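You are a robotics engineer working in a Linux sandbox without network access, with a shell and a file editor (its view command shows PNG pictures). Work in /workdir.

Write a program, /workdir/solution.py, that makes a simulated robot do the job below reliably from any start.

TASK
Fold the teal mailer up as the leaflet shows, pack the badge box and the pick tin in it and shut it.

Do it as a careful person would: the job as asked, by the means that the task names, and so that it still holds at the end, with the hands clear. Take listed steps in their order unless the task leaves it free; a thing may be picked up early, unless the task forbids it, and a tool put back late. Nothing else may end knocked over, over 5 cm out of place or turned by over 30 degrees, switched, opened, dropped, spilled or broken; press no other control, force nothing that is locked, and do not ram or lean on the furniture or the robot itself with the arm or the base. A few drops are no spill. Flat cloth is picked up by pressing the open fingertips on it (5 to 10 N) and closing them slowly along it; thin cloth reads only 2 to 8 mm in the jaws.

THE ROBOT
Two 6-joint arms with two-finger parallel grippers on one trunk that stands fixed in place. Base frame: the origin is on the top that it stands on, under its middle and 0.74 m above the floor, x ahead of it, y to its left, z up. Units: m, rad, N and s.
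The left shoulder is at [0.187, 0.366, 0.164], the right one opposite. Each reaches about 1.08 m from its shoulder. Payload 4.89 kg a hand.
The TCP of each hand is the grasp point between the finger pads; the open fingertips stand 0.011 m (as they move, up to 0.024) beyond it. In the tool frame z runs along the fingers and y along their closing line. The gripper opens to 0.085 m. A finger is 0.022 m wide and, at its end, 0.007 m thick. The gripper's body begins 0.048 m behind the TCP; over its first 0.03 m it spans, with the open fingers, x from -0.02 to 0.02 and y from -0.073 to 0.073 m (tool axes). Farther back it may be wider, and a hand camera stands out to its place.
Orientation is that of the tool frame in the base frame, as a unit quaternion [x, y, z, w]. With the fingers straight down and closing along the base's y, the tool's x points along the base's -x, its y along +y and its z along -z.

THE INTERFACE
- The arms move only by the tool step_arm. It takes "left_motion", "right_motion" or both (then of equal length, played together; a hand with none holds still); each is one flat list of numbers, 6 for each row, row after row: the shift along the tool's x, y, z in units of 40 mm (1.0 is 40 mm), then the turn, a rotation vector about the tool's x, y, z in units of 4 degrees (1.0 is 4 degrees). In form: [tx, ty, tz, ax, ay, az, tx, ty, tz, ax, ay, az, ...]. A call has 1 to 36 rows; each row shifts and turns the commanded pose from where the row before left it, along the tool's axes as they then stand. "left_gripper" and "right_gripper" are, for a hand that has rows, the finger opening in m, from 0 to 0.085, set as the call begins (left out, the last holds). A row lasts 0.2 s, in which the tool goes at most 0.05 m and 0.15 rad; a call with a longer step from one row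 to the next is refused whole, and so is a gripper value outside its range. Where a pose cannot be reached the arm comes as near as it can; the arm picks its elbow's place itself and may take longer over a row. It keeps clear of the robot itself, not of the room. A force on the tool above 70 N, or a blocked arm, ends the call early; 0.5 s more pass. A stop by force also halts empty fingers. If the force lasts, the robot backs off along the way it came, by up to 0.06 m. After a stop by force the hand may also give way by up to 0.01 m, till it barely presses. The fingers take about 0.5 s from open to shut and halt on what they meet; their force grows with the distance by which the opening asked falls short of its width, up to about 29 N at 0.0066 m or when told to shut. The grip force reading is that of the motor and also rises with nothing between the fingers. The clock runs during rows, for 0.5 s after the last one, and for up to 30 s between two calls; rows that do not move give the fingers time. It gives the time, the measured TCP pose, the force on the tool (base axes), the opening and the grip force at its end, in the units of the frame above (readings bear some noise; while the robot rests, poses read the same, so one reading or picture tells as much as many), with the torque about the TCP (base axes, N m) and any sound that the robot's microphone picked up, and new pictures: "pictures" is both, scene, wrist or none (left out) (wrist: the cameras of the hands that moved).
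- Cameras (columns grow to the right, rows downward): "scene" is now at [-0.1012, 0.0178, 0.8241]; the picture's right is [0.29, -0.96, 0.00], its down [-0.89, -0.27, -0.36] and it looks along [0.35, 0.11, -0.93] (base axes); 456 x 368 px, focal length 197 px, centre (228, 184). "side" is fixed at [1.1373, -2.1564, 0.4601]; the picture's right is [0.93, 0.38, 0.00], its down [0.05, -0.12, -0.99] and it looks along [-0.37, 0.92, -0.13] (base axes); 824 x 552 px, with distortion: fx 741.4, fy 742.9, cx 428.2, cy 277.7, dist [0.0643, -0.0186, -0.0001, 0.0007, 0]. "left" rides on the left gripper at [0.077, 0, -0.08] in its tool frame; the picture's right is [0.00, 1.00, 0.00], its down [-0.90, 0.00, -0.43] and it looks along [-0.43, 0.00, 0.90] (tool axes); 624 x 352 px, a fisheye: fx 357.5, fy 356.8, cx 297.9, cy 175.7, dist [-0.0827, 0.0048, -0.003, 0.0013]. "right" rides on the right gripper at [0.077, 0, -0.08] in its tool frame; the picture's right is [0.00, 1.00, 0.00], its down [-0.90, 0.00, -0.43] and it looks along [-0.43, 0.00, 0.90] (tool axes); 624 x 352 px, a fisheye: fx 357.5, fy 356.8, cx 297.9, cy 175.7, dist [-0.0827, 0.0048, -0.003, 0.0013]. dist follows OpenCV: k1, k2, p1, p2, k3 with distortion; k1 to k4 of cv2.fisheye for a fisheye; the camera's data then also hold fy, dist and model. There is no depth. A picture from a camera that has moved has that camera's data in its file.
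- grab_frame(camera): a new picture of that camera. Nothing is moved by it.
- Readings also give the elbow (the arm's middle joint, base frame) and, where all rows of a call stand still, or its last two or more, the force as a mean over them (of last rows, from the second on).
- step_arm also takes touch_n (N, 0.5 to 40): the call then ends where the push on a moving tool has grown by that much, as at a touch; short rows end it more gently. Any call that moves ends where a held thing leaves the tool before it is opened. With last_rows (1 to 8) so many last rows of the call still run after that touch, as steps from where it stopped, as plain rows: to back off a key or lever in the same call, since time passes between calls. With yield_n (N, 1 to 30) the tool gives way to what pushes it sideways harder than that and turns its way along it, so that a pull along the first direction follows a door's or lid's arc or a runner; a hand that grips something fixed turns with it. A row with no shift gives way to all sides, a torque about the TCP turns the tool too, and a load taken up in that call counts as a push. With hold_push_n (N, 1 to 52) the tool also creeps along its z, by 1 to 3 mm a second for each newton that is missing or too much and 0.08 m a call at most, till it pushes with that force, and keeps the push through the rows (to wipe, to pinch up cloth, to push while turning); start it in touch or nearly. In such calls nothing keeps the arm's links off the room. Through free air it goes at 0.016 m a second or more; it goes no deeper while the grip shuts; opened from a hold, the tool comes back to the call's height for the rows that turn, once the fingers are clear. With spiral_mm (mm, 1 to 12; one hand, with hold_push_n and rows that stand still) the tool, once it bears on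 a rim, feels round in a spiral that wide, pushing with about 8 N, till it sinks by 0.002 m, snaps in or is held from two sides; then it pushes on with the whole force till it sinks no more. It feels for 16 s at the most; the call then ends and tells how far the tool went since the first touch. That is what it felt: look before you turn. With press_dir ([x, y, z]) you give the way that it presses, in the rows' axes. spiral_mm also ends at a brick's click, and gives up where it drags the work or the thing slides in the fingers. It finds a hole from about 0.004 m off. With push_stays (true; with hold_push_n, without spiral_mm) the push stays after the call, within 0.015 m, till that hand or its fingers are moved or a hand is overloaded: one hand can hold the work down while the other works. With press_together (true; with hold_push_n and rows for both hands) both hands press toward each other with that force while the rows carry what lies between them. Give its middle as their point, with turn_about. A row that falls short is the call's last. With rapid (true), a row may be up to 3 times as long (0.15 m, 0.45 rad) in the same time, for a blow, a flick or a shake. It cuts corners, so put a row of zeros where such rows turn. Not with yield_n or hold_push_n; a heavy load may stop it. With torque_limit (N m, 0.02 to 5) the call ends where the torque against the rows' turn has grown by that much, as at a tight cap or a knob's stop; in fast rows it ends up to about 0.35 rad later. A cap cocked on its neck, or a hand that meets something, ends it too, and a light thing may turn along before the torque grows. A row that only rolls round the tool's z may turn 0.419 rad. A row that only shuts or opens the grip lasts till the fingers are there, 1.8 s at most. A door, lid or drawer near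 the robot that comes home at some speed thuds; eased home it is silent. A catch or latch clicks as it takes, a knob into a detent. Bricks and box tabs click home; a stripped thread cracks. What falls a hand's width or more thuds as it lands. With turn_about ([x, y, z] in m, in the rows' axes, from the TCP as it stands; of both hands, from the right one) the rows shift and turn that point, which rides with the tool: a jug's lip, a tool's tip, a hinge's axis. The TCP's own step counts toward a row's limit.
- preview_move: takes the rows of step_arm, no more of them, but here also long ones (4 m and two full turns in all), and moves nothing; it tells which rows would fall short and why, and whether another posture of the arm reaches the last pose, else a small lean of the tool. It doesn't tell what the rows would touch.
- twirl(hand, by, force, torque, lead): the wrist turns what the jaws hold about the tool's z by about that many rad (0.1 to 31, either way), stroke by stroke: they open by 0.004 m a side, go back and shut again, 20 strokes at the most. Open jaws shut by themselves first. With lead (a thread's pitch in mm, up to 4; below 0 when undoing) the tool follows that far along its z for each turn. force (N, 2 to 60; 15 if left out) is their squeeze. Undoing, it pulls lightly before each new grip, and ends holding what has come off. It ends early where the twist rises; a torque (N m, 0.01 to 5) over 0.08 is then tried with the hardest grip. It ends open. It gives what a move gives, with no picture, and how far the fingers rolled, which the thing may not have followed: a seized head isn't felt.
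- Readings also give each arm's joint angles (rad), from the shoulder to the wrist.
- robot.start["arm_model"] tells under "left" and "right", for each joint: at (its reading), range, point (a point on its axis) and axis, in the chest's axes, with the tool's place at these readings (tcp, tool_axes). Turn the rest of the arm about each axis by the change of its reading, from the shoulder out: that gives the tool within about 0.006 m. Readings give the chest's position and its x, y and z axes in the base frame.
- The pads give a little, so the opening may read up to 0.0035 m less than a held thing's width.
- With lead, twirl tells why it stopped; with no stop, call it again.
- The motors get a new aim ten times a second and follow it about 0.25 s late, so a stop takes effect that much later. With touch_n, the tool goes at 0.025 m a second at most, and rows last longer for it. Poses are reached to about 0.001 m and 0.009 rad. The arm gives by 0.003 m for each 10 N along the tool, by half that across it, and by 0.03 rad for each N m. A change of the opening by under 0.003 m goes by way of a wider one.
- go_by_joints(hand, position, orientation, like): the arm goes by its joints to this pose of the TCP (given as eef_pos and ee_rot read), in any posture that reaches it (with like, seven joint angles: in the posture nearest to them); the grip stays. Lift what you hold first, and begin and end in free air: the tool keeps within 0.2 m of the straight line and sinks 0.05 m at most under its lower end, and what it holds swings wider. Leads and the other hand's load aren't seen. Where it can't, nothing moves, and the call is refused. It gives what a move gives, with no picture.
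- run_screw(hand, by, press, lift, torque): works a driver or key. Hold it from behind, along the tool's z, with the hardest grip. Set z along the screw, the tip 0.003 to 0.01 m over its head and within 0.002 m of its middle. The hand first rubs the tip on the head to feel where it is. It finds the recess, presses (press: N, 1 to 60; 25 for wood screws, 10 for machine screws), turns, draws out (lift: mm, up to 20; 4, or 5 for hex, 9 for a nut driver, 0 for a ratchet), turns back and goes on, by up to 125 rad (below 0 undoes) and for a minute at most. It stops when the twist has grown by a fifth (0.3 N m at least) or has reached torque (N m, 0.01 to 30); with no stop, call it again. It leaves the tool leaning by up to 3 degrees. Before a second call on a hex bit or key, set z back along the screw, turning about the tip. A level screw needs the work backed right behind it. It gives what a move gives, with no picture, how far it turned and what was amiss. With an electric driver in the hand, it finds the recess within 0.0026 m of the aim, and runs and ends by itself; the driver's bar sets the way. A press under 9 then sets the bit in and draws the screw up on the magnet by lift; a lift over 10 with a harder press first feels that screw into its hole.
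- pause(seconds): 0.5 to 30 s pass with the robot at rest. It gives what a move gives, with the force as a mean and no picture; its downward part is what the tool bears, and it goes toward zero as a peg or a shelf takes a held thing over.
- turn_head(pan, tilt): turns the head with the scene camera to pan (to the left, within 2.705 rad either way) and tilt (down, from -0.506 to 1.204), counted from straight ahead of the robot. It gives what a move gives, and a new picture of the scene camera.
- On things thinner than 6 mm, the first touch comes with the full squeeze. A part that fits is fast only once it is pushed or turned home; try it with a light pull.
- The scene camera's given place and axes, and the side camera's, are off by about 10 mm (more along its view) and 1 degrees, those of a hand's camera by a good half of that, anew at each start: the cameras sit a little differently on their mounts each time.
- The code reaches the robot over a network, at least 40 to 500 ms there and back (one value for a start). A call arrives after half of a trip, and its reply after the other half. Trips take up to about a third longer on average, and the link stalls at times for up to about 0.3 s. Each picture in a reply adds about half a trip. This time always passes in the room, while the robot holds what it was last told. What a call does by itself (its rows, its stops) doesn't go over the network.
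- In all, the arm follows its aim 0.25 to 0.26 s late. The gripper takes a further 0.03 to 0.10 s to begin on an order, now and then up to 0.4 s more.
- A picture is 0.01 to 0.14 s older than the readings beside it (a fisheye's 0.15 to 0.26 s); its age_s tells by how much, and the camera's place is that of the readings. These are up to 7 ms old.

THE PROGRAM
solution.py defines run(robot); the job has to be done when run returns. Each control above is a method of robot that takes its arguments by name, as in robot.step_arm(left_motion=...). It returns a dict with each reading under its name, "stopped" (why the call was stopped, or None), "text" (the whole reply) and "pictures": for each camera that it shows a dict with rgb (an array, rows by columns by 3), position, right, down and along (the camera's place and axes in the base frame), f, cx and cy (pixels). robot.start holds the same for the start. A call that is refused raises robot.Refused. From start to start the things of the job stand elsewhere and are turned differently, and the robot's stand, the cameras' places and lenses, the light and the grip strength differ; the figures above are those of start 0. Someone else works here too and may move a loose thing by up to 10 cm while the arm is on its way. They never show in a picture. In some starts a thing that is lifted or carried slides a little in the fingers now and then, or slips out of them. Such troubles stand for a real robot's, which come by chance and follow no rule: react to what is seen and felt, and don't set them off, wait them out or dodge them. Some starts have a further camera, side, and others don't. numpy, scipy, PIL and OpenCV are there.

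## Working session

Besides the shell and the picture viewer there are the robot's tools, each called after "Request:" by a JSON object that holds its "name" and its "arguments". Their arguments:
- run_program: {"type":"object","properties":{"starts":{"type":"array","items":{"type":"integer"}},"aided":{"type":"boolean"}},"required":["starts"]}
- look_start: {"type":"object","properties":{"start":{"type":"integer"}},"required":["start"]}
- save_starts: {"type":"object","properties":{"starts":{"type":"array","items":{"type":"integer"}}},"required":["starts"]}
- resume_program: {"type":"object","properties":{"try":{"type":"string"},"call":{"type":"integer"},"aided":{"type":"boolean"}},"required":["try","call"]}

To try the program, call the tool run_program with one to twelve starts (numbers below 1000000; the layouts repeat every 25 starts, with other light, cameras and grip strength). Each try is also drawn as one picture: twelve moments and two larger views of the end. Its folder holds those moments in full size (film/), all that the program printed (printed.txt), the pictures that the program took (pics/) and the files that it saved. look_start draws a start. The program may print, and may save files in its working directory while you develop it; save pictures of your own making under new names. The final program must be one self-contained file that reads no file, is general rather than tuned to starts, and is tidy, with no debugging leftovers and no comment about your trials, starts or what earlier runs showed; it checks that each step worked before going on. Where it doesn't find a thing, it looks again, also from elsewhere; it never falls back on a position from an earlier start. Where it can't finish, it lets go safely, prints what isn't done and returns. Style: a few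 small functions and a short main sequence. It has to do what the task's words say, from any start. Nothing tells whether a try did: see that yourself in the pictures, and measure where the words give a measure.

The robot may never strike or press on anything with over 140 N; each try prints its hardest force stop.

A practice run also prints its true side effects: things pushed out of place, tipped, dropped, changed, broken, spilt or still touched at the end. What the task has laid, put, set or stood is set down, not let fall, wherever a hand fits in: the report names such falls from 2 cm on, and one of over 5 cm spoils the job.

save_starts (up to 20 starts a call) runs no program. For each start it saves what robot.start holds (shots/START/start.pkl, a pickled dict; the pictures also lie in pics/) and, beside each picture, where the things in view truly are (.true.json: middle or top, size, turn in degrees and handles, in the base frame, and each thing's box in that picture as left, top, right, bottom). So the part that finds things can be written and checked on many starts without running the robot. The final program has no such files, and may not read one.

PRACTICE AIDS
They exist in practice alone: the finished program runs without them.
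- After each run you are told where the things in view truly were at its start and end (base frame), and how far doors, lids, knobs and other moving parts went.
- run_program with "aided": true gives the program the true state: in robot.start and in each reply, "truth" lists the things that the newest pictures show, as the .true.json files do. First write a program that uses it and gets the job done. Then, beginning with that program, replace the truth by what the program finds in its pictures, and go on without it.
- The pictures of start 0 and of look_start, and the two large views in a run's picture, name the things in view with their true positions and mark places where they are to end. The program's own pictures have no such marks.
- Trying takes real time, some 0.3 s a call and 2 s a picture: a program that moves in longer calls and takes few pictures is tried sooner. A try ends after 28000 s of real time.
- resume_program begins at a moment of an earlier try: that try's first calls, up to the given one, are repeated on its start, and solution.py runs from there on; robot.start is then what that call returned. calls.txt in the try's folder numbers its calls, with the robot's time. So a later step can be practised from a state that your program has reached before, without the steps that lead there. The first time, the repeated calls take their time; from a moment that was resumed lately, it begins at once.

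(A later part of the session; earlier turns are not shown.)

```bash
cd /workdir; cat model.py moves.py
```

```text
def mirrored(half):
    return half + [(-x, y) for x, y in reversed(half)]


def arc(x, y, radius, first, last):
    return [(x + radius * np.cos(a), y + radius * np.sin(a)) for a in np.radians(np.linspace(first, last, 5))]


def blank():
    """The flat mailer in mm. For each panel: its parent, a point of its crease, its direction, its outline."""
    panels = {
        "base": (None, None, None, mirrored([(83, -52.5), (83, 52.5)])),
        "front": ("base", (0, -52.5), (0, -1), mirrored(arc(0, -111, 11, 90, 0) + [(80.5, -111), (80.5, -52.5)])),
        "back": ("base", (0, 52.5), (0, 1), mirrored([(80.5, 52.5), (80.5, 111.5)])),
        "lid": ("back", (0, 111.5), (0, 1), mirrored([(72.5, 111.5), (72.5, 213.5)])),
        "tuck": ("lid", (0, 213.5), (0, 1), mirrored([(67.5, 213.5)] + arc(47.5, 246, 20, 0, 90))),
    }
    ear = [(79.5, 55.5), (124, 55.5), (128, 59.5), (128, 92.5), (103, 107), (79.5, 108.5)]
    tab = [(206.5, 17.5), (209.5, 19), (209.5, 36), (206.5, 37.5), (206.5, 46.5)]
    sides = {
        "front ear": ("front", 79.5, [(x, -y) for x, y in ear]),
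        "back ear": ("back", 79.5, ear),
        "wing": ("lid", 72.4, [(72.4, 114), (84.4, 116.5), (99.4, 126.5), (112.4, 141.5), (122, 157.5),
                               (122, 189.5), (72.4, 205.5)]),
        "outer": ("base", 83, [(83, -53.5), (142.5, -53.5), (142.5, 53.5), (83, 53.5)]),
        "top": ("outer", 142.5, [(142.5, -53.5), (149, -53.5), (149, 53.5), (142.5, 53.5)]),
        "inner": ("top", 149, [(149, -50)] + [(x, -y) for x, y in tab[::-1]] + tab + [(149, 50)]),
    }
    for side, mark in ((1, "+"), (-1, "-")):
        for name, (parent, x, outline) in sides.items():
            parent += mark if parent in sides else ""
            panels[name + mark] = (parent, (side * x, 0), (side, 0), [(side * a, b) for a, b in outline])
    return panels


PANELS = blank()
CREASES = [name for name in PANELS if name != "base"]


def turned(axis, degrees):
    return cv2.Rodrigues(np.multiply(axis, np.radians(degrees)))[0]


def placed(angles):
    """For each panel, the rotation and shift that take its flat mid-plane to its folded place (mm)."""
    out = {"base": (np.eye(3), 1.5 * UP)}
    for name in CREASES:
        parent, point, (dx, dy), _ = PANELS[name]
        R, t = out[parent]
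        fold, point = turned((dy, -dx, 0), angles.get(name, 0.0)), np.array([*point, 0.0])
        out[name] = R @ fold, t + R @ (point - fold @ point)
    return out


class Frame:
    """Where something lies on the table; its own points are in mm."""

    def __init__(self, x, y, yaw):
        self.origin, self.yaw = np.array([x, y, 0.0]), yaw
        self.R = turned(UP, yaw)

    def point(self, p):
        return self.origin + np.asarray(p, float) @ self.R.T / 1000

    def local(self, p):
        return (p - self.origin) @ self.R * 1000


def surface(angles, names=PANELS):
    """Points spread over panels of the folded mailer (mm)."""
    points, places = [], placed(angles)
    for name in names:
        R, t = places[name]
        outline = np.array(PANELS[name][3], np.float32)
        low, high = outline.min(0), outline.max(0)
        grid = itertools.product(*(np.linspace(a, b, int((b - a) / 22) + 2) for a, b in zip(low, high)))
        flat = [p for p in grid if cv2.pointPolygonTest(outline, p, True) > -4]
        points.append(np.array(flat) @ R[:, :2].T + t)
    return np.vstack(points)
X, Y = np.eye(3)[:2]
WALL = ("outer", "top", "inner")
GRIP_HEIGHT = 9


class Stroke:
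    """Poses of the fingertips' middle in the mailer's frame (mm), their opening, and how to go there."""

    def __init__(self, poses, gap=0, **how):
        self.poses, self.gap, self.how = [(np.asarray(p, float), R) for p, R in poses], gap / 1000, how

    def tcp(self):
        p, R = (np.array(v) for v in zip(*self.poses))
        return p / 1000 - R[:, :, 2] * reach(self.gap), R

    def way(self, frame):
        p, R = self.tcp()
        return list(zip(frame.point(p * 1000), frame.R @ R))

    def start(self, frame):
        return self.way(frame)[0], self.gap


def attitude(camera, lean=(0, 0, 0)):
    """Tool axes: fingers down with the camera toward a direction, then the wrist leaned by a vector of degrees."""
    return turned(np.cross(UP, lean), 1) @ np.column_stack([camera, np.cross(camera, UP), -UP])


def heading(u, degrees, v=UP):
    return u * np.cos(np.radians(degrees)) + v * np.sin(np.radians(degrees))


def on(panel, angles, flat):
    """Where a point of the flat blank comes to lie."""
    R, t = placed(angles)[panel]
    return R @ flat + t


def mark(side):
    return "+" if side > 0 else "-"


class Finger:
    """The shut fingers at work on a flap: out points to its free edge, tilt leans them along its crease."""

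    def __init__(self, out, camera, tilt=0):
        self.out, self.upright = out, attitude(camera, np.cross(UP, out) * tilt)
        self.half = np.abs(out @ self.upright[:, :2]) @ [11, 6.5]
        self.rise = np.abs(self.upright[2, :2]) @ [11, 6.5]

    def at(self, point, lean=0.0, gap=0.0):
        """The pose that has the leading edge of the fingertips at a point, but not below the table."""
        turn = turned(np.cross(UP, self.out), lean)
        point = np.maximum(point, [-999, -999, 2 * self.half * np.sin(np.radians(lean)) + 0.2])
        return point + turn @ ((self.half + gap / 2) * self.out + self.rise * UP), turn @ self.upright

    def behind(self, edge, slope, lean, depth=17):
        """The pose that bears on a flap from behind, given its free edge and its slope."""
        return self.at(edge - depth * heading(self.out, max(slope, 90 - lean)), lean)

    def meet(self, edge):
        """Feel for the cut edge of a flat flap and press on it."""
        start = edge + 6 * self.out
        return [Stroke([self.at(start + z * UP) for z in (70, 12, 3)], step=0.03, settle=True),
                Stroke([self.at(start), self.at(edge + 3 * self.out)], step=0.003, settle=True),
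                Stroke([self.at(edge - 5 * self.out)], step=0.0007, touch_n=3, feel=True),
                self.pressing([self.at(edge)] * 5)]

    def pressing(self, poses):
        return Stroke(poses, hold_push_n=16, press_dir=-self.out, relative=True)

    def pry(self, edge, rise):
        """Lift a flat flap by its cut edge until it stays off the table."""
        out = self.out
        return self.meet(edge(0)) + [
            self.pressing([self.at(edge(a) + heading(out, a + 90)) for a in range(0, rise + 1, 3)]),
            Stroke([self.at(edge(rise) + 12 * heading(out, rise)), self.at(edge(0) + 12 * out + 35 * UP)], step=0.02)]

    def scoop(self, edge, lean):
        """Come down beside a lifted edge."""
        return Stroke([self.at(edge * [1, 1, 0] + d * self.out + z * UP, lean) for d, z in ((16, 40), (8, 3))],
                      step=0.02, settle=True)


def ramp(value, *corners):
    return float(np.interp(value, corners[::2], corners[1::2]))


def hold_strokes(p, R):
    """Hold the mailer down with the shut fingertips at a point."""
    return [Stroke([(p - 40 * R[:, 2], R), (p - 14 * R[:, 2], R), (p + 4 * UP, R)], step=0.03, settle=True),
            Stroke([(p + 4 * UP, R)] * 5, hold_push_n=42, push_stays=True, press_dir=-UP)]


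def flatten(finger, pose):
    """Bear on a wall that is folded over, so that its crease takes a set."""
    return Stroke([pose] * 6, hold_push_n=12, press_dir=unit(-0.6 * finger.out - UP), push_stays=True, dwell=8)


def flap_strokes(panel, x, camera, tilt, flat):
    """Pry up the front wall or the tuck, get behind it and fold it over."""
    out, tip, peak = (-Y, -111, 140) if panel == "front" else (Y, 266, 100)
    finger = Finger(out, camera, tilt)
    edge = lambda a: on(panel, {panel: a}, [x, tip, -1.5])
    lean = lambda a: ramp(a, 25, 1, 85, 22, 130, 22, 160, 5) if panel == "front" else 1
    behind = lambda a: finger.behind(edge(a), a, lean(a), ramp(a, 80, 17, 120, 8))
    return finger.pry(edge, 45) * flat + [
        finger.scoop(edge(0), 1),
        Stroke([behind(a) for a in np.arange(12, 71, 8)], touch_n=18),
        Stroke([behind(a) for a in np.linspace(80, peak, 7)]),
        *[flatten(finger, behind(peak))] * (panel == "front"),
        Stroke([behind(a) for a in np.linspace(peak - 15, peak / 2, 5)]
               + [finger.at(edge(peak / 2) + 15 * out + 30 * UP, lean(peak / 2))], step=0.02, settle=True)]


def back_strokes(facing, tilt, flat):
    """Pinch the raised tuck, by it lift the lid and the back wall like a page, then fold them over from behind."""
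    finger = Finger(Y, facing * X, tilt)
    beside = lambda y, z: ((0, y, z + finger.rise), finger.upright)

    def grip(back, along=0):
        root = on("lid", {"back": back, "lid": ramp(back, 0, 0, 8, 10)}, [0, 213.5, 0])
        return root + UP * (3 + finger.rise + along), finger.upright

    def behind(back, y=248, away=0):
        panel = "tuck" if y > 213.5 else "lid" if y > 111.5 else "back"
        return finger.at(on(panel, {"back": back, "lid": 6, "tuck": 12}, [0, y, -1.5]) + away)

    over = [behind(a) for a in range(30, 121, 10)] + [behind(124, 210), behind(130, 160), behind(136, 106)]
    return [Stroke([beside(232, z) for z in (85, 20, 8)], 56, step=0.03, settle=True),
            Stroke([beside(232, 8), beside(221, 4.5)], 38, touch_n=20),
            Stroke([beside(221, 4.5), beside(213.5, 4.5)], 20, touch_n=20),
            Stroke([grip(0)] * 3, 0),
            Stroke([grip(a) for a in (*range(0, 101, 5), 100, 100, 100, 85, 70, 55)], 0),
            Stroke([grip(55), grip(55), grip(55, 75)], 40, step=0.03)] * flat + [
            Stroke([behind(30, away=110 * UP + 20 * Y), behind(30, away=20 * Y)] + over, step=0.03),
            flatten(finger, over[-1]),
            Stroke(over[:2:-1] + [behind(60, away=50 * UP)], step=0.03, settle=True)]


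def sweep_strokes(root, side, inward, first, peak, camera, outward, forward, dwell=0):
    """Sweep an ear or a wing round its upright crease with the shut fingers."""
    def pose(a, height=0):
        lean = side * X * ramp(a, 45, outward, 110, outward / 3) + inward * ramp(a, 20, 0, 90, forward * 0.8, 170, forward)
        R, push = attitude(camera, lean), heading(side * X, a + 90, inward)
        half = 11 * abs(push @ R[:, 0]) + 7.5 * abs(push @ R[:, 1]) + 1.5
        return root + 37 * heading(side * X, a, inward) - half * push - height * R[:, 2], R

    return [Stroke([pose(first - 38, 70), pose(first - 38)], touch_n=15),
            Stroke([pose(a) for a in np.linspace(first - 38, peak, 19)] + [pose(peak)] * 2, step=0.012, dwell=dwell),
            Stroke([pose(a) for a in np.linspace(peak, 75, 5)] + [pose(75, 70)], step=0.02)]


def square_strokes(side, facing, angles):
    """Nudge the back wall, by the top of the tuck, and the front wall upright."""
    R, F = attitude(facing * side * X), attitude(facing * side * X, -20 * Y)
    top = lambda back, z=0: (on("tuck", angles | {"back": back}, [side * 45, 246, 0]) + 8 * Y + z * UP, R)
    front = lambda y, z: ((side * 60, y, z), F)
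    return [Stroke([top(58, 65), top(58), top(75), top(95), top(95), top(75), top(75, 55)], step=0.02),
            Stroke([((side * 60, -90, 250), F), front(-95, 90), front(-92, 45), front(-74, 45)], step=0.03),
            Stroke([front(-62, 45)], step=0.003),
            Stroke([front(-85, 45), front(-90, 95)], step=0.02)]


def wall_strokes(side, facing, flat):
    """Pry up a side wall, raise it, and crease its top over with the shut fingers."""
    out, creases = side * X, [name + mark(side) for name in WALL]
    finger = Finger(out, facing * out, -8 * side)
    spot = lambda x, *a: on(creases[2 * (x > 149)], dict(zip(creases, a)), [side * x, 0, -1.5])
    behind = lambda lean, *a: finger.behind(spot(206.5, *a), sum(a), lean)
    toe = lambda x, z, lean=0: finger.at(x * out + z * UP, lean)
    return finger.pry(lambda a: spot(206.5, 0, min(15, a / 2), max(a - 15, a / 2)), 57) * flat + [
        finger.scoop(spot(206.5), 1),
        Stroke([behind(1, 0, 0, 17), behind(1, 1, 5, 26), behind(10, 5, 8, 32), behind(25, 10, 8, 32)], touch_n=18),
        Stroke([finger.at(spot(147, a), ramp(a, 40, 36, 88, 22)) for a in np.linspace(20, 88, 12)], step=0.015),
        Stroke([toe(76, 77, 20), toe(66, 79, 12), toe(64, 75, 4), toe(66, 68)], touch_n=25),
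        Stroke([toe(65, 61), toe(62, 54)], step=0.002),
        Stroke([toe(59, 53)], step=0.001, dwell=4),
        Stroke([toe(60, 66), toe(95, 130, 10)], step=0.02)]


def lock_strokes(side, facing):
    """Catch the creased side wall between the fingers, squeeze its tabs over their slots and press them home."""
    out = side * X

    def fork(x, z, gap, lean=0, y=36, tilt=47):
        """The pose that has the outer fingertip at x, z."""
        finger = Finger(out, facing * Y, -side * tilt)
        return finger.at(x * out + y * Y + z * UP - (gap + 6.5) * heading(out, -lean), lean, gap)

    wide = lambda x, z, gap=85: fork(x, z, gap, 34, 10, 20)
    return [Stroke([wide(165, 120), wide(150, 28)], 85, step=0.03),
            Stroke([wide(125, 30), wide(102, 42), wide(85, 46)], 85, step=0.01),
            *[Stroke([wide(85, 46, gap)] * 2, gap) for gap in (66, 48)],
            Stroke([fork(85, 46, 48, 15, 20, 30), fork(85, 42, 48), fork(85, 34, 48)], 48, touch_n=20),
            *[Stroke([fork(85, z, gap)] * 2, gap) for z, gap in ((29, 37), (26, 27), (24, 19), (24, 12))],
            Stroke([fork(85, 24, 10)] * 2, 7),
            Stroke([fork(85, 24, 10)] * 14, 7, hold_push_n=35, press_dir=-UP, relative=True),
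            Stroke([fork(85, z, 10) for z in (22, 22, 85)], 26, step=0.02)]


def bend_strokes(angles, x, facing, peak):
    """Pinch the tuck on the upright lid and turn it forward about its crease."""
    root = on("lid", angles | {"lid": 0}, [x, 213.5, 0])
    pose = lambda a, d=22: (root + d * heading(UP, a, -Y), attitude(facing * X, -a * Y))
    return [Stroke([pose(0, 85), pose(0)], 70, step=0.03),
            Stroke([pose(0)] * 3, 0),
            Stroke([pose(a) for a in np.linspace(0, peak, 16)], 0, dwell=5),
            Stroke([pose(a) for a in np.linspace(peak, 55, 7)], 0),
            Stroke([pose(55), pose(55), pose(55, 75)], 40, step=0.03)]


def shut_strokes(angles, facing):
    """Straddle the tuck and the lid, lead the tuck in behind the front wall and press the lid down."""
    outside = lambda lid, tuck, y: on("tuck" if y > 213.5 else "lid", angles | {"lid": lid, "tuck": tuck}, [0, y, -1.5])

    def pose(tip, gap, lean=0):
        """The pose that has the front fingertip at a point, or for a gap below zero the back one."""
        return tip + gap / 2 * heading(Y, lean), attitude(facing * X, -lean * Y)

    def fork(lid, lean, gap=34, tuck=112):
        rise = np.radians(180 - angles["back"] - lid + lean)
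        depth = gap / (1 / np.tan(rise) + 1 / np.tan(np.radians(tuck) - rise))
        return pose(outside(lid, 0, 215.7 - depth / np.sin(rise)), -gap, lean)

    lid, tuck = angles["lid"], angles["tuck"]
    above = lambda z: pose(outside(lid, tuck, 245) + z * UP, 50)
    down = [pose(outside(*a, 245), 50) for a in np.linspace((lid, tuck), (8, 105), 6)]
    back = lambda lid, gap, lean=0: pose(outside(lid, 0, 185), -gap, lean)
    last = 160 - angles["back"]
    return [Stroke([above(55), above(12)] + down, 50, step=0.008),
            Stroke([fork(a, ramp(a, 36, 0, last, 32)) for a in np.linspace(9, last, 14)], 34, step=0.008, touch_n=15),
            Stroke([back(last, 34, a) for a in (25, 12, 0)], 34),
            Stroke([back(last + 4, 64), back(last + 8, 64)], 64),
            Stroke([back(last + 30, 64)], 64, touch_n=12, feel=None, dwell=10),
            Stroke([back(last + 10, 64), (back(last, 64)[0] + 50 * UP, back(last, 64)[1])], 64, step=0.015)]


def key_poses(plan):
    """Enough TCP poses and openings of some strokes to tell whether an arm can make them."""
    p, R, gap = (np.concatenate(v) for v in zip(*((*s.tcp(), [s.gap] * len(s.poses)) for s in plan)))
    keep = [0]
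        if np.linalg.norm(p[i] - p[keep[-1]]) + 0.15 * np.abs(R[i] - R[keep[-1]]).max() > 0.025 or i == len(p) - 1:
            keep.append(i)
    return p[keep], R[keep], gap[keep]


class Move:
    """One piece of work: ways for one hand to do it, and spots where the other may hold the mailer down."""

    def __init__(self, plans, spots=(), angles=None, later=(), margin=0.004):
        raised = lambda shapes: np.array([p for shape in shapes for p in surface(shape) if p[2] > 8]).reshape(-1, 3)
        self.plans, self.holds = plans, None
        self.keys = [key_poses(plan) for plan in plans]
        self.standing, self.swept = raised([angles or {}]), raised([(angles or {}) | a for a in ({}, *later)])
        if spots:
            leans = [0 * X] + [heading(X, a, Y) * by for by in (12, 21, 33) for a in range(0, 360, 45)]
            if spots[0][2] > 3:
                leans = [X * np.sign(spots[0][0]) * a + Y * b for a in (0, 12) for b in (0, -17, -33, 17)]
            axes = [attitude(heading(X, a, Y), lean) for lean in leans for a in range(0, 360, 45)]
            holds = Stroke([(spot + UP * (abs(R[2, :2]) @ [11, 6.5]), R) for R in axes for spot in spots])
            card = self.swept[self.swept[:, 2] > spots[0][2] + 5]
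            room = clear_of(hand_capsules(*holds.tcp(), 0), LINK_RADII[8:], card / 1000)
            self.holds = Stroke([pose for pose, r in zip(holds.poses, room) if r > min(margin, room.max() - 0.002)])

    def cast(self, arms, frame, clutter, hands=HANDS, enough=0.02):
        """The roomiest choice for a place of the mailer: room, working hand, its strokes, the other hand's pose."""
        def postures(arm, q, gap, card):
            links = capsules(arm, q, gap)
            room = np.minimum(freedom(arm, q, links), clear_of(links[:, 2:], LINK_RADII[2:], clutter))
            room = np.minimum(room, clear_of(links[:, 3:8], LINK_RADII[3:8], frame.point(card[card[:, 2] > 70])))
            return links, np.minimum(room, (links[..., 2].min(-1) - LINK_RADII)[:, BULKY].min(-1))

        joints = lambda arm, p, R: arm.joints(frame.point(p * 1000), frame.R @ R)
        within = lambda arm, q: ((q > arm.range[:, 0] + 0.04) & (q < arm.range[:, 1] - 0.04)).all(-1)
        best, holders = (0.0, None, None, None), {}
        for (plan, (p, R, gap)), hand in itertools.product(zip(self.plans, self.keys), hands):
            q, other = joints(arms[hand], p, R), arms[opposite(hand)]
            if best[0] >= enough or not within(arms[hand], q).all() or np.abs(np.diff(q, axis=0)).max() > np.pi:
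                continue
            links, room = postures(arms[hand], q, gap, self.standing)
            if room.min() <= best[0]:
                continue
            if self.holds is None:
                free, pose = idle(other, links)
                best = max(best, (min(free, room.min()), hand, plan, pose), key=lambda choice: choice[0])
                continue
            if hand not in holders:
                q = joints(other, *self.holds.tcp())
                fit = np.flatnonzero(within(other, q))
                holders[hand] = (fit, *postures(other, q[fit], 0, self.swept)) if len(fit) else (fit,) * 3
            fit, others, free = holders[hand]
            free = np.minimum(free, room.min())
            for pose in np.concatenate([links[i::4] for i in range(4)]):
                fit, others, free = (v[free > best[0]] for v in (fit, others, free))
                if len(fit):
                    free = np.minimum(free, apart(others[:, 2:], LINK_RADII[2:], pose[2:], LINK_RADII[2:]))
            if free.max(initial=0) > best[0]:
                best = (free.max(), hand, plan, self.holds.poses[fit[free.argmax()]])
        return best


def tuck_move(angles):
    styles = itertools.product((Y, -Y), (0, 15, -15))
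    return Move([flap_strokes("tuck", 0, *style, angles["tuck"] < 10) for style in styles], [(0, 125, 3), (0, 150, 3)], angles, [{"tuck": 100}])


def back_move(angles):
    styles = itertools.product((1, -1), (0, 15, -15))
    later = [{"back": a, "lid": 6} for a in range(60, 152, 7)]
    return Move([back_strokes(*style, angles["back"] < 28) for style in styles], [(137, -20, 3), (-137, -20, 3)], angles, later, 0.013)


def front_move(angles, side):
    styles = itertools.product((Y, -Y), (0, -15 * side))
    later = [{"front": a} for a in range(73, 150, 18)]
    return Move([flap_strokes("front", side * 66, *style, angles["front"] < 10) for style in styles], [(side * 105, 25, 3), (side * 120, 20, 3)], angles, later)


def locked(angles, side):
    """Whether a side wall is locked; its creases are then taken as exactly square."""
    return angles["top" + mark(side)] == 90


def square(side):
    """The creases that a locked side wall holds, at their angles."""
    return {name + mark(side): 90 for name in (*WALL, "front ear", "back ear")}


def loose(angles):
    return [name for name in CREASES if not any(name in square(side) for side in (1, -1) if locked(angles, side))]


def on_wall(side, x=80):
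    return [(side * x, y, 62) for y in (-5, -15)]


def ear_move(angles, wall, side):
    lean, cameras = ((42, 36), (-30, 0, 45)) if wall == "back" else ((10, 8), (-45, 0, 45, 90))
    inward, first = -np.array([*PANELS[wall][2], 0.0]), angles.get(f"{wall} ear{mark(side)}", 0)
    root = on(wall, angles, side * 79.5 * X - inward * 72)
    plans = [sweep_strokes(root, side, inward, first, 165, heading(side * X, a, -Y), *lean) for a in cameras]
    return Move(plans, [(-side * x, y, 3) for x in (25, 50) for y in (-15, 5)], angles)


def wall_move(angles, side):
    outer, top, inner = (angles[name + mark(side)] for name in WALL)
    second, creased, flat = locked(angles, -side), outer > 60 and top + inner > 70, outer + top + inner < 14
    plans = [(square_strokes(side, facing, angles) * (not second) + wall_strokes(side, facing, flat)) * (not creased)
             + lock_strokes(side, 1) for facing in (1, -1)]
    spots = on_wall(-side) if second else [(-side * x, y, 3) for x in (25, 35, 45) for y in (-5, 5)]
    return Move(plans, spots, angles, [{"back": 97, "front": 97}], 0.004 * second)


def wing_move(angles, side):
    root, first = on("lid", angles, [side * 72.4, 170, 0]), angles.get("wing" + mark(side), 0)
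    plans = [sweep_strokes(root, side, -Y, first, 176, heading(side * X, a, -Y), 12, 30, 8) for a in (-30, 0, 45)]
    return Move(plans, on_wall(-side), angles)


def bend_move(angles, side):
    plans = [bend_strokes(angles, -side * 20, -side, peak) for peak in (100, 85, 70)]
    return Move(plans, on_wall(side), angles)


def shut_move(angles, side):
    return Move([shut_strokes(angles, -side)], on_wall(side, 86), angles, [{"lid": a, "tuck": 105} for a in range(10, 91, 10)])


def pick_move(width, tilt):
    """Grip an item by its long faces, the wrist leaning toward the camera by tilt. The frame is the item's."""
    def strokes(camera):
        grip = lambda z: (z * UP, attitude(camera, tilt * camera))
        return [Stroke([grip(105)], 80),
                Stroke([grip(35)], 80, step=0.03, settle=True),
                Stroke([grip(GRIP_HEIGHT)], 80, touch_n=10),
                Stroke([grip(GRIP_HEIGHT)] * 2, width + 12),
                Stroke([grip(GRIP_HEIGHT)] * 2, width - 8),
                Stroke([grip(20), grip(90)], width - 8, step=0.02, carry=True)]

    return Move([strokes(X), strokes(-X)])


def place_move(angles, width, tilt, floor):
    """Lower the item in the hand onto what lies at the height of floor: in the box, or at a frame's origin."""
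    def strokes(camera):
        pose = lambda z: (-ramp(z, 80, 7, 130, 25) * Y * (floor > 0) + z * UP, attitude(camera, tilt * camera))
        down = max(floor + GRIP_HEIGHT, 19 * (floor > 0))
        return [Stroke([pose(130), pose(80)], width - 8, step=0.03, settle=True, carry=True),
                Stroke([pose(down + 15), pose(down - 1)], width - 8, touch_n=5, feel=None),
                Stroke([pose(down)] * 2, width + 5),
                Stroke([pose(down + 17), pose(130)], width + 5, step=0.02)]

    return Move([strokes(X), strokes(-X)], (), angles)


def carried(frame, path, pose):
    """A pose that rides with the mailer along a path, in the frame that the mailer has now."""
    return [(frame.local(place.point(pose[0])), frame.R.T @ place.R @ pose[1]) for place in path]


def slide_move(frame, path):
    """Pinch the flat blank between two of its slots and slide it along a path."""
    plans = []
    for side, lean, facing in itertools.product((1, -1), repeat=3):
        R = attitude(facing * X, 30 * lean * X)
        grip = lambda z: (np.array([side * 76.8 + 0.9 * lean, 0, z]) - 11 * lean * facing * R[:, 0], R)
        way = carried(frame, path, grip(1))
        plans.append([Stroke([grip(60), grip(14), grip(6)], 48, step=0.03, settle=True),
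                      Stroke([grip(1)], 48, step=0.003),
                      Stroke([grip(1)] * 3, 28),
                      Stroke(way, 28, step=0.02, turn=0.09, carry=True),
                      Stroke(way[-1:] * 2 + carried(frame, path[-1:], grip(60)), 42, step=0.03)])
    return Move(plans)


def shift_move(frame, path, angles):
    """Pinch a finished side wall, or else the front wall, and slide the box along a path."""
    spots = [(np.array([side * 79.7, -15, 42]), Y) for side in (1, -1) if locked(angles, side)]
    spots = spots or [(on("front", angles, [side * 28, -95, 0]), X) for side in (1, -1)]
    plans = []
    for (spot, along), facing in itertools.product(spots, (1, -1)):
        grip = lambda z: (spot + z * UP, attitude(facing * along))
        way = carried(frame, path, grip(0))
        plans.append([Stroke([grip(70), grip(0)], 36, step=0.03),
                      Stroke([grip(0)] * 3, 0),
                      Stroke(way, 0, step=0.02, turn=0.09, carry=True),
                      Stroke(way[-1:] * 2 + carried(frame, path[-1:], grip(70)), 30, step=0.03)])
    return Move(plans)


def between(a, b, turn):
    """Places on the way from one place of the mailer to another, turning by so many degrees."""
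    return [Frame(*(a.origin + t * (b.origin - a.origin))[:2], a.yaw + t * turn) for t in np.linspace(0, 1, 17)]
```

```bash
cd /workdir; cat eyes.py table.py
```

```text
CAMERA, GAZE = np.array([0.077, 0, -0.08]), unit([-0.32, 0, 0.95])


def viewpoint(target, azimuth, lean, distance):
    """The pose in which a hand's camera sees a point from a side, clear of the fingers."""
    side = heading(X, azimuth, Y)
    R = attitude(side, lean * side)
    return target - R @ (distance * GAZE + CAMERA), R


class View:
    """A hand camera's picture. fix corrects the camera's place (mm) and axes (degrees); links hide parts of it."""

    def __init__(self, picture, fix, links, radii):
        self.picture, self.fix = picture, fix
        self.rgb = cv2.GaussianBlur(picture["rgb"].astype(np.float32), (0, 0), 0.7)
        red, green, blue = cv2.split(self.rgb)
        self.teal = np.clip((green - red - np.maximum(0, blue - green)) / (green + 10), -0.2, 0.7)
        hidden, (eye, axes) = np.zeros(red.shape, np.uint8), self.camera()
        for (a, b), radius in zip(links, radii):
            line = np.linspace(a, b, int(np.linalg.norm(b - a) / radius * 3) + 2)
            for pixel, way in zip(self.project(line), line - eye):
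                if way @ axes[:, 2] > max(radius, 0.4 * np.linalg.norm(way)):
                    size = picture["f"] * (radius + 0.004) / np.linalg.norm(way)
                    cv2.circle(hidden, np.int32(pixel).tolist(), int(1.1 * size) + 2, 1, -1)
        self.open = np.float32(1 - hidden)

    def camera(self):
        axes = np.column_stack([self.picture[key] for key in ("right", "down", "along")])
        return self.picture["position"] + axes @ self.fix[:3] / 1000, axes @ turned(self.fix[3:], 1)

    def project(self, points):
        lens, (eye, axes) = self.picture, self.camera()
        q = (points - eye) @ axes
        off = np.hypot(q[..., :1], q[..., 1:2]) + 1e-12
        angle = np.minimum(np.arctan2(off, q[..., 2:]), 1.25)
        scale = angle * np.polyval([*lens["dist"][3::-1], 1], angle ** 2) / off
        return q[..., :2] * scale * [lens["f"], lens["fy"]] + [lens["cx"], lens["cy"]]

    def sees(self, pixels):
        return read(self.open, pixels) > 0.99


def read(image, pixels):
    """Values of an image at any array of pixel places."""
    channels = image[None] if image.ndim == 2 else np.moveaxis(image, -1, 0)
    values = [ndimage.map_coordinates(c, [pixels[..., 1], pixels[..., 0]], order=1) for c in channels]
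    return values[0] if image.ndim == 2 else np.stack(values, -1)


def chart():
    """A map of the flat blank with each panel's number, in half millimetres, and points along the panels' edges."""
    numbers, edges = np.full((1200, 1200), -1, np.int16), []
    for number, (*_, outline) in enumerate(PANELS.values()):
        corners = np.array(outline, np.float32)
        cv2.fillPoly(numbers, [np.int32(corners[:, ::-1] * 32 + 9600)], number, shift=4)
        for a, b in zip(corners, np.roll(corners, -1, 0)):
            count = int(np.linalg.norm(b - a) / 7 + 0.5)
            out = np.sign(cv2.contourArea(corners, True)) * unit([b[1] - a[1], a[0] - b[0]])
            edges += [(number, *(a + (b - a) * (i + 0.5) / count), *out) for i in range(count)]
    edges = np.array(edges)
    beyond = np.int32((edges[:, 1:3] + 0.9 * edges[:, 3:]) * 2 + 600.5)
    return numbers, np.int32(edges[:, 0]), edges[:, 1:3], edges[:, 3:], numbers[tuple(beyond.T)] < 0


NUMBERS, EDGE_PANEL, EDGE_POINT, EDGE_OUT, EDGE_CUT = chart()


class Shape:
    """The mailer as it lies and is folded, for comparing with pictures."""

    def __init__(self, frame, angles):
        self.frame, self.angles = frame, angles
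        R, t = (np.array(v) for v in zip(*placed(angles).values()))
        self.R, self.t = frame.R @ R, frame.point(t)

    def faces(self, eye):
        """The origins of those faces of the panels that are turned to the eye."""
        return self.t + 0.0015 * self.R[:, :, 2] * np.sign(dot(eye - self.t, self.R[:, :, 2]))[:, None]

    def edges(self, eye):
        return self.faces(eye)[EDGE_PANEL] + np.einsum("nij,nj->ni", self.R[EDGE_PANEL, :, :2], EDGE_POINT) / 1000

    def depths(self, eye, points):
        """How far from the eye the ray to each point meets each panel."""
        start = np.einsum("pi,pij->pj", eye - self.faces(eye), self.R)[:, None]
        rays = unit(points - eye) @ self.R
        far = -start[..., 2] / (rays[..., 2] + 1e-12)
        cell = np.int32(np.clip((start + far[..., None] * rays)[..., :2] * 2000 + 600.5, 0, 1199))
        return np.where((NUMBERS[cell[..., 0], cell[..., 1]] == np.arange(len(PANELS))[:, None]) & (far > 0), far, 9)

    def outline(self, view):
        """The edge points at which teal should end in a view: their numbers, pixels and outward directions."""
        eye, R = view.camera()[0], self.R[EDGE_PANEL, :, :2]
        points, out = self.edges(eye), np.einsum("nij,nj->ni", R, EDGE_OUT)
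        ray, far = unit(points - eye), np.linalg.norm(points - eye, axis=1)
        side = unit(np.cross(ray, np.einsum("nij,nj->ni", R, EDGE_OUT[:, ::-1] * [-1, 1])))
        pixel = far / view.picture["f"]
        side *= (pixel * np.sign(dot(side, out)))[:, None]
        within, beyond = self.depths(eye, points - 2.5 * side), self.depths(eye, points + 2 * side).min(0)
        cut_shows = EDGE_CUT & (-0.003 * dot(ray, out) > 1.5 * pixel) & (beyond > far)
        pixels = view.project(points)
        shown = np.flatnonzero((within.argmin(0) == EDGE_PANEL) & (within.min(0) < 9)
                               & ((beyond == 9) | cut_shows) & view.sees(pixels))
        return shown, pixels[shown], unit(view.project(points + side) - pixels + 1e-9)[shown]

    def matches(self, view, reach):
        """For each outline point, how many pixels further out teal really ends, and how clearly (0 to 1)."""
        shown, pixels, out = self.outline(view)
        steps = np.arange(-reach - 1.5, reach + 1.6, 0.5)
        line = pixels[:, None] + steps[:, None] * out[:, None]
        teal = read(view.teal, line)
        drop = np.maximum(teal[:, :-6] - teal[:, 6:], 0) * (teal[:, :-6] > 0.2) * view.sees(line[:, 6:])
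        best = (drop * (1 - 0.5 * (steps[3:-3] / reach) ** 2)).argmax(1)
        weight = drop ** 3 * (abs(np.arange(drop.shape[1]) - best[:, None]) <= 4) + 1e-12
        offset = weight @ steps[3:-3] / weight.sum(1)
        clear = np.clip((drop[np.arange(len(best)), best] - 0.12) / 0.18, 0, 1)
        return shown, pixels + offset[:, None] * out, out, clear

    def agreement(self, views):
        """For each outline point in the views, whether teal ends there."""
        return np.concatenate([self.matches(view, 1.5)[3] for view in views])

    def score(self, views):
        return (self.agreement(views) - 0.5).sum()

    def shows_in(self, views, share):
        agreement = self.agreement(views)
        return len(agreement) > 30 and agreement.mean() > share

    def stays_in(self, views):
        """Whether the views show the mailer where this shape has it."""
        new = self.refined(views, loose(self.angles))
        corners = [(x, y, 0) for x in (-83, 83) for y in (-52, 52)]
        return new.shows_in(views, 0.55) and np.abs(new.frame.point(corners) - self.frame.point(corners)).max() < 0.004

    def refined(self, views, creases=(), fix=np.zeros(0), reaches=(12, 8, 5, 3, 3, 2)):
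        """The nearest shape whose edges lie on those in the views; a camera's fix is adjusted in place."""
        def shape(x):
            fix[:] = x[3 + len(creases):]
            return Shape(Frame(x[0] / 1000, x[1] / 1000, x[2]), self.angles | dict(zip(creases, x[3:].tolist())))

        def misses(x):
            new = shape(x)
            return np.concatenate([dot(view.project(new.edges(view.camera()[0])[shown]) - goal, out)
                                   for view, (shown, goal, out, _) in zip(views, found)])

        x = np.r_[self.frame.origin[:2] * 1000, self.frame.yaw, [self.angles.get(name, 0) for name in creases], fix]
        prior = np.r_[x[:len(x) - len(fix)], 0 * fix]
        firm = np.r_[[30] * 3, [4] * len(creases), np.resize([3] * 3 + [0.3] * 3, len(fix))] ** -2.0
        for reach in reaches:
            found = [shape(x).matches(view, reach) for view in views]
            clear, miss, step = np.concatenate([f[3] for f in found]), misses(x), 0 * x
            slope = np.column_stack([misses(x + d) - miss for d in np.eye(len(x)) * 0.02]) / 0.02
            for spread in np.linspace(reach / 2, max(reach / 4, 0.7), 5):
                weighted = slope.T * clear / (1 + ((miss + slope @ step) / spread) ** 2) ** 2
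                step = -np.linalg.solve(weighted @ slope + np.diag(firm), weighted @ miss + firm * (x - prior))
            x = x + step
        return shape(x)

    def scanned(self, views, crease, values):
        shapes = (Shape(self.frame, self.angles | {crease: a}) for a in values)
        return max(shapes, key=lambda new: new.score(views) - 0.03 * abs(new.angles[crease] - self.angles[crease]))

    def evidence(self, views, panel):
        """How many points on a panel's edges the views bear out."""
        found = [self.matches(view, 1.5) for view in views]
        return sum(clear[EDGE_PANEL[shown] == list(PANELS).index(panel)].sum() for shown, _, _, clear in found)

    def sought(self, views, shifts, turns):
        """The shape moved to where it covers most teal, among so many shifts (m) and turns (degrees)."""
        points, best = surface(self.angles)[::2], (-np.inf, None)
        middle = self.frame.point(points.mean(0) * [1, 1, 0])
        shifts = np.array(list(itertools.product(shifts, shifts, [0])))
        images = [cv2.GaussianBlur((np.float32(view.teal > 0.25) - 0.5) * view.open, (0, 0), 3) for view in views]
        for yaw in self.frame.yaw + turns:
            spun = Frame(0, 0, yaw).point(points)
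            origins = middle - spun.mean(0) * [1, 1, 0] + shifts
            cover = sum(read(image, view.project(spun + origins[:, None])).sum(1) for view, image in zip(views, images))
            if cover.max() > best[0]:
                best = cover.max(), Frame(*origins[cover.argmax(), :2], yaw)
        return Shape(best[1], self.angles)

    def fitted(self, views, changed):
        """The shape that the views show, given one near it and the creases that may stand anywhere."""
        shape = self.refined(views)
        for crease in changed:
            shape = shape.scanned(views, crease, range(-10, 130, 3))
        return shape.refined(views, loose(shape.angles), reaches=(8, 5, 3, 3, 2))
CELL, CORNER = 0.01, np.array([-0.4, -1.0, 0])
GRID = CORNER + CELL * np.moveaxis(np.mgrid[:140, :200, :1], 0, -1)[:, :, 0]
WOOD = (0.18, 0.31)
ITEMS = {"badge box": (92, 50, 17), "pick tin": (75, 46, 16)}


def tint(rgb):
    """Colour without brightness: how much redder than green, and greener than blue."""
    return -np.diff(np.log(rgb + 8), axis=-1)


def cells(points):
    index = np.int32(np.clip((points - CORNER) / CELL + 0.5, 0, np.array([*GRID.shape[:2], 1]) - 1))
    return index[..., 0], index[..., 1]


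def votes(views, images, points):
    """For each point, the sum of what the views show there."""
    return sum(read(image, view.project(points)) for view, image in zip(views, images))


def table_masks(views):
    """For the views of one camera, where they show bare wood, and where paper (1) or something else (-1)."""
    tints = [tint(view.rgb) for view in views]
    stand = GRID[(abs(GRID - [0.1, 0, 0]) < [0.13, 0.5, 1]).all(-1)]
    near = np.vstack([read(t, view.project(stand)) for view, t in zip(views, tints)])
    wood, bare, paper = np.median(np.vstack([WOOD, near[(abs(near - WOOD) < 0.12).all(-1)]]), 0), [], []
    for view, off in zip(views, tints - wood):
        bare.append(view.open * (abs(off) < [0.08, 0.12]).all(-1))
        pale = ((off < [-0.04, -0.13]) & (off > [-0.3, -0.45])).all(-1) & (view.rgb[..., 1] > 40)
        pale = cv2.morphologyEx(np.uint8(pale), cv2.MORPH_OPEN, np.ones((5, 5)))
        pale = cv2.morphologyEx(pale, cv2.MORPH_CLOSE, np.ones((35, 35)))
        drawn = cv2.blur(np.float32(pale & (view.teal > 0.04)) * view.open, (71, 71)) > 0.04
        worth = np.select([bare[-1] > 0, drawn & (view.rgb[..., 1] > 40), pale > 0], [-1, 1, 0.1], -0.7)
        paper.append(cv2.GaussianBlur(view.open * worth, (0, 0), 2))
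    return bare, paper


def tent(along, across):
    """Points on the leaflet, which stands like a tent (mm)."""
    x, y = np.mgrid[-210:210:along * 1j, -1:1:across * 1j].reshape(2, -1)
    return np.column_stack([x, np.interp(y, (-1, 0, 1), (-88, 40, 96)), 265 * (1 - abs(y))])


def leaflet_in(views, paper, centres):
    """Where the leaflet covers most paper in the views, given places where it may stand; or None."""
    small, points = [image[::4, ::4] for image in paper], tent(7, 7)

    def cover(place):
        outlines = [cv2.convexHull(np.int32(view.project(Frame(*place).point(points)) * 4)) for view in views]
        return sum(image[cv2.fillConvexPoly(np.zeros(image.shape, np.uint8), outline, 1, shift=4) > 0].sum()
                   for image, outline in zip(small, outlines))

    def climbed(place):
        for size in (1, 1, 1, 1, 0.5, 0.5, 0.5, 0.25, 0.25, 0.12):
            for step in np.diag([0.02, 0.02, 8]) * size:
                place = max((place, place + step, place - step), key=cover)
        return place

    if not len(centres):
        return None
    fits = lambda yaw: votes(views, paper, Frame(0, 0, yaw).point(points * 0.93) + centres[:, None]).sum(1)
    starts = sorted((np.r_[centres[fits(yaw).argmax(), :2], yaw] for yaw in range(0, 360, 15)), key=cover)
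    best = max(map(climbed, starts[-4:]), key=cover)
    return Frame(*best) if cover(best) > 400 else None


class Table:
    """The table top as both hands' views show it: its extent, the leaflet, and what else covers it."""

    def __init__(self, left, right):
        views, (bare, paper) = left + right, (a + b for a, b in zip(table_masks(left), table_masks(right)))
        wood = ndimage.binary_opening(votes(views, bare, GRID) > 0.5, iterations=2)
        card = votes(views, [view.open * (view.teal > 0.2) for view in views], GRID) > 0.1
        labels, _ = ndimage.label(ndimage.binary_closing(wood | card, iterations=2))
        corners = cv2.findNonZero(np.uint8(wood & (labels == np.bincount(labels[wood]).argmax())))
        top = cv2.fillConvexPoly(np.zeros(wood.shape, np.uint8), cv2.convexHull(corners), 1) > 0
        self.inset = ndimage.distance_transform_edt(top) * CELL
        likely = top & (votes(views, paper, GRID + 0.13 * UP) > 0.1)
        self.leaflet = leaflet_in(views, paper, GRID[::3, ::3][likely[::3, ::3]])
        self.tall = self.leaflet.point(tent(13, 15)) if self.leaflet else np.zeros((0, 3))
        seen = votes(views, [view.open for view in views], GRID) > 0.9
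        self.covered = ndimage.binary_opening((self.inset > 0.025) & seen & ~wood & ~card, iterations=2)
        teal = ndimage.uniform_filter(top * votes(views, [view.open * (view.teal > 0.25) for view in views], GRID), 25)
        self.tealest = GRID[np.unravel_index(teal.argmax(), teal.shape)]

    def forget(self, places):
        """Count the table as bare around some places."""
        for place in places:
            self.covered &= np.linalg.norm(GRID - place.origin, axis=-1) > 0.08

    def clutter(self, items):
        """Points on everything but the mailer, given where the items now lie."""
        points = [self.tall, GRID[::2, ::2][self.covered[::2, ::2]] + 0.03 * UP]
        for name, frame in items.items():
            length, width, height = ITEMS[name]
            points.append(frame.point(np.mgrid[-0.5:0.5:5j, -0.5:0.5:3j, 1:2].reshape(3, -1).T * [length, width, height]))
        return np.vstack(points)


def item_in(view, name, table, centre, radius, floor=0):
    """Where an item lies, within a radius of a point, on something so many mm high; None unless it shows whole."""
    length, width, height = ITEMS[name]
    step, count = radius / 150, 150
    offsets = np.moveaxis(np.mgrid[-count:count + 1, -count:count + 1, :1], 0, -1)[:, :, 0]
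    points = centre * [1, 1, 0] + offsets * step + UP * (floor + 0.7 * height) / 1000
    pixels = view.project(points)
    red, yellow = np.moveaxis(tint(read(view.rgb, pixels)), -1, 0)
    colour = (yellow > 0.65) & (red < 0.4) if name == "badge box" else (red > 0.62) & (yellow > -0.12)
    colour = ndimage.binary_closing(colour & (table.inset[cells(points)] > 0), iterations=int(0.005 / step) + 1)
    labels, _ = ndimage.label(colour)
    for number in 1 + np.flatnonzero(np.bincount(labels.ravel())[1:] * step ** 2 > 0.4e-6 * length * width):
        (row, column), size, angle = cv2.minAreaRect(np.float32(np.argwhere(labels == number)))
        extra = np.sort(size)[::-1] * step * 1000 - [length, width]
        if (extra > -8).all() and (extra < 22).all() and view.sees(pixels[ndimage.binary_dilation(labels == number)]).all():
            return Frame(*centre[:2] + (np.array([row, column]) - count) * step, angle + 90 * (size[0] < size[1]))
    return None
```

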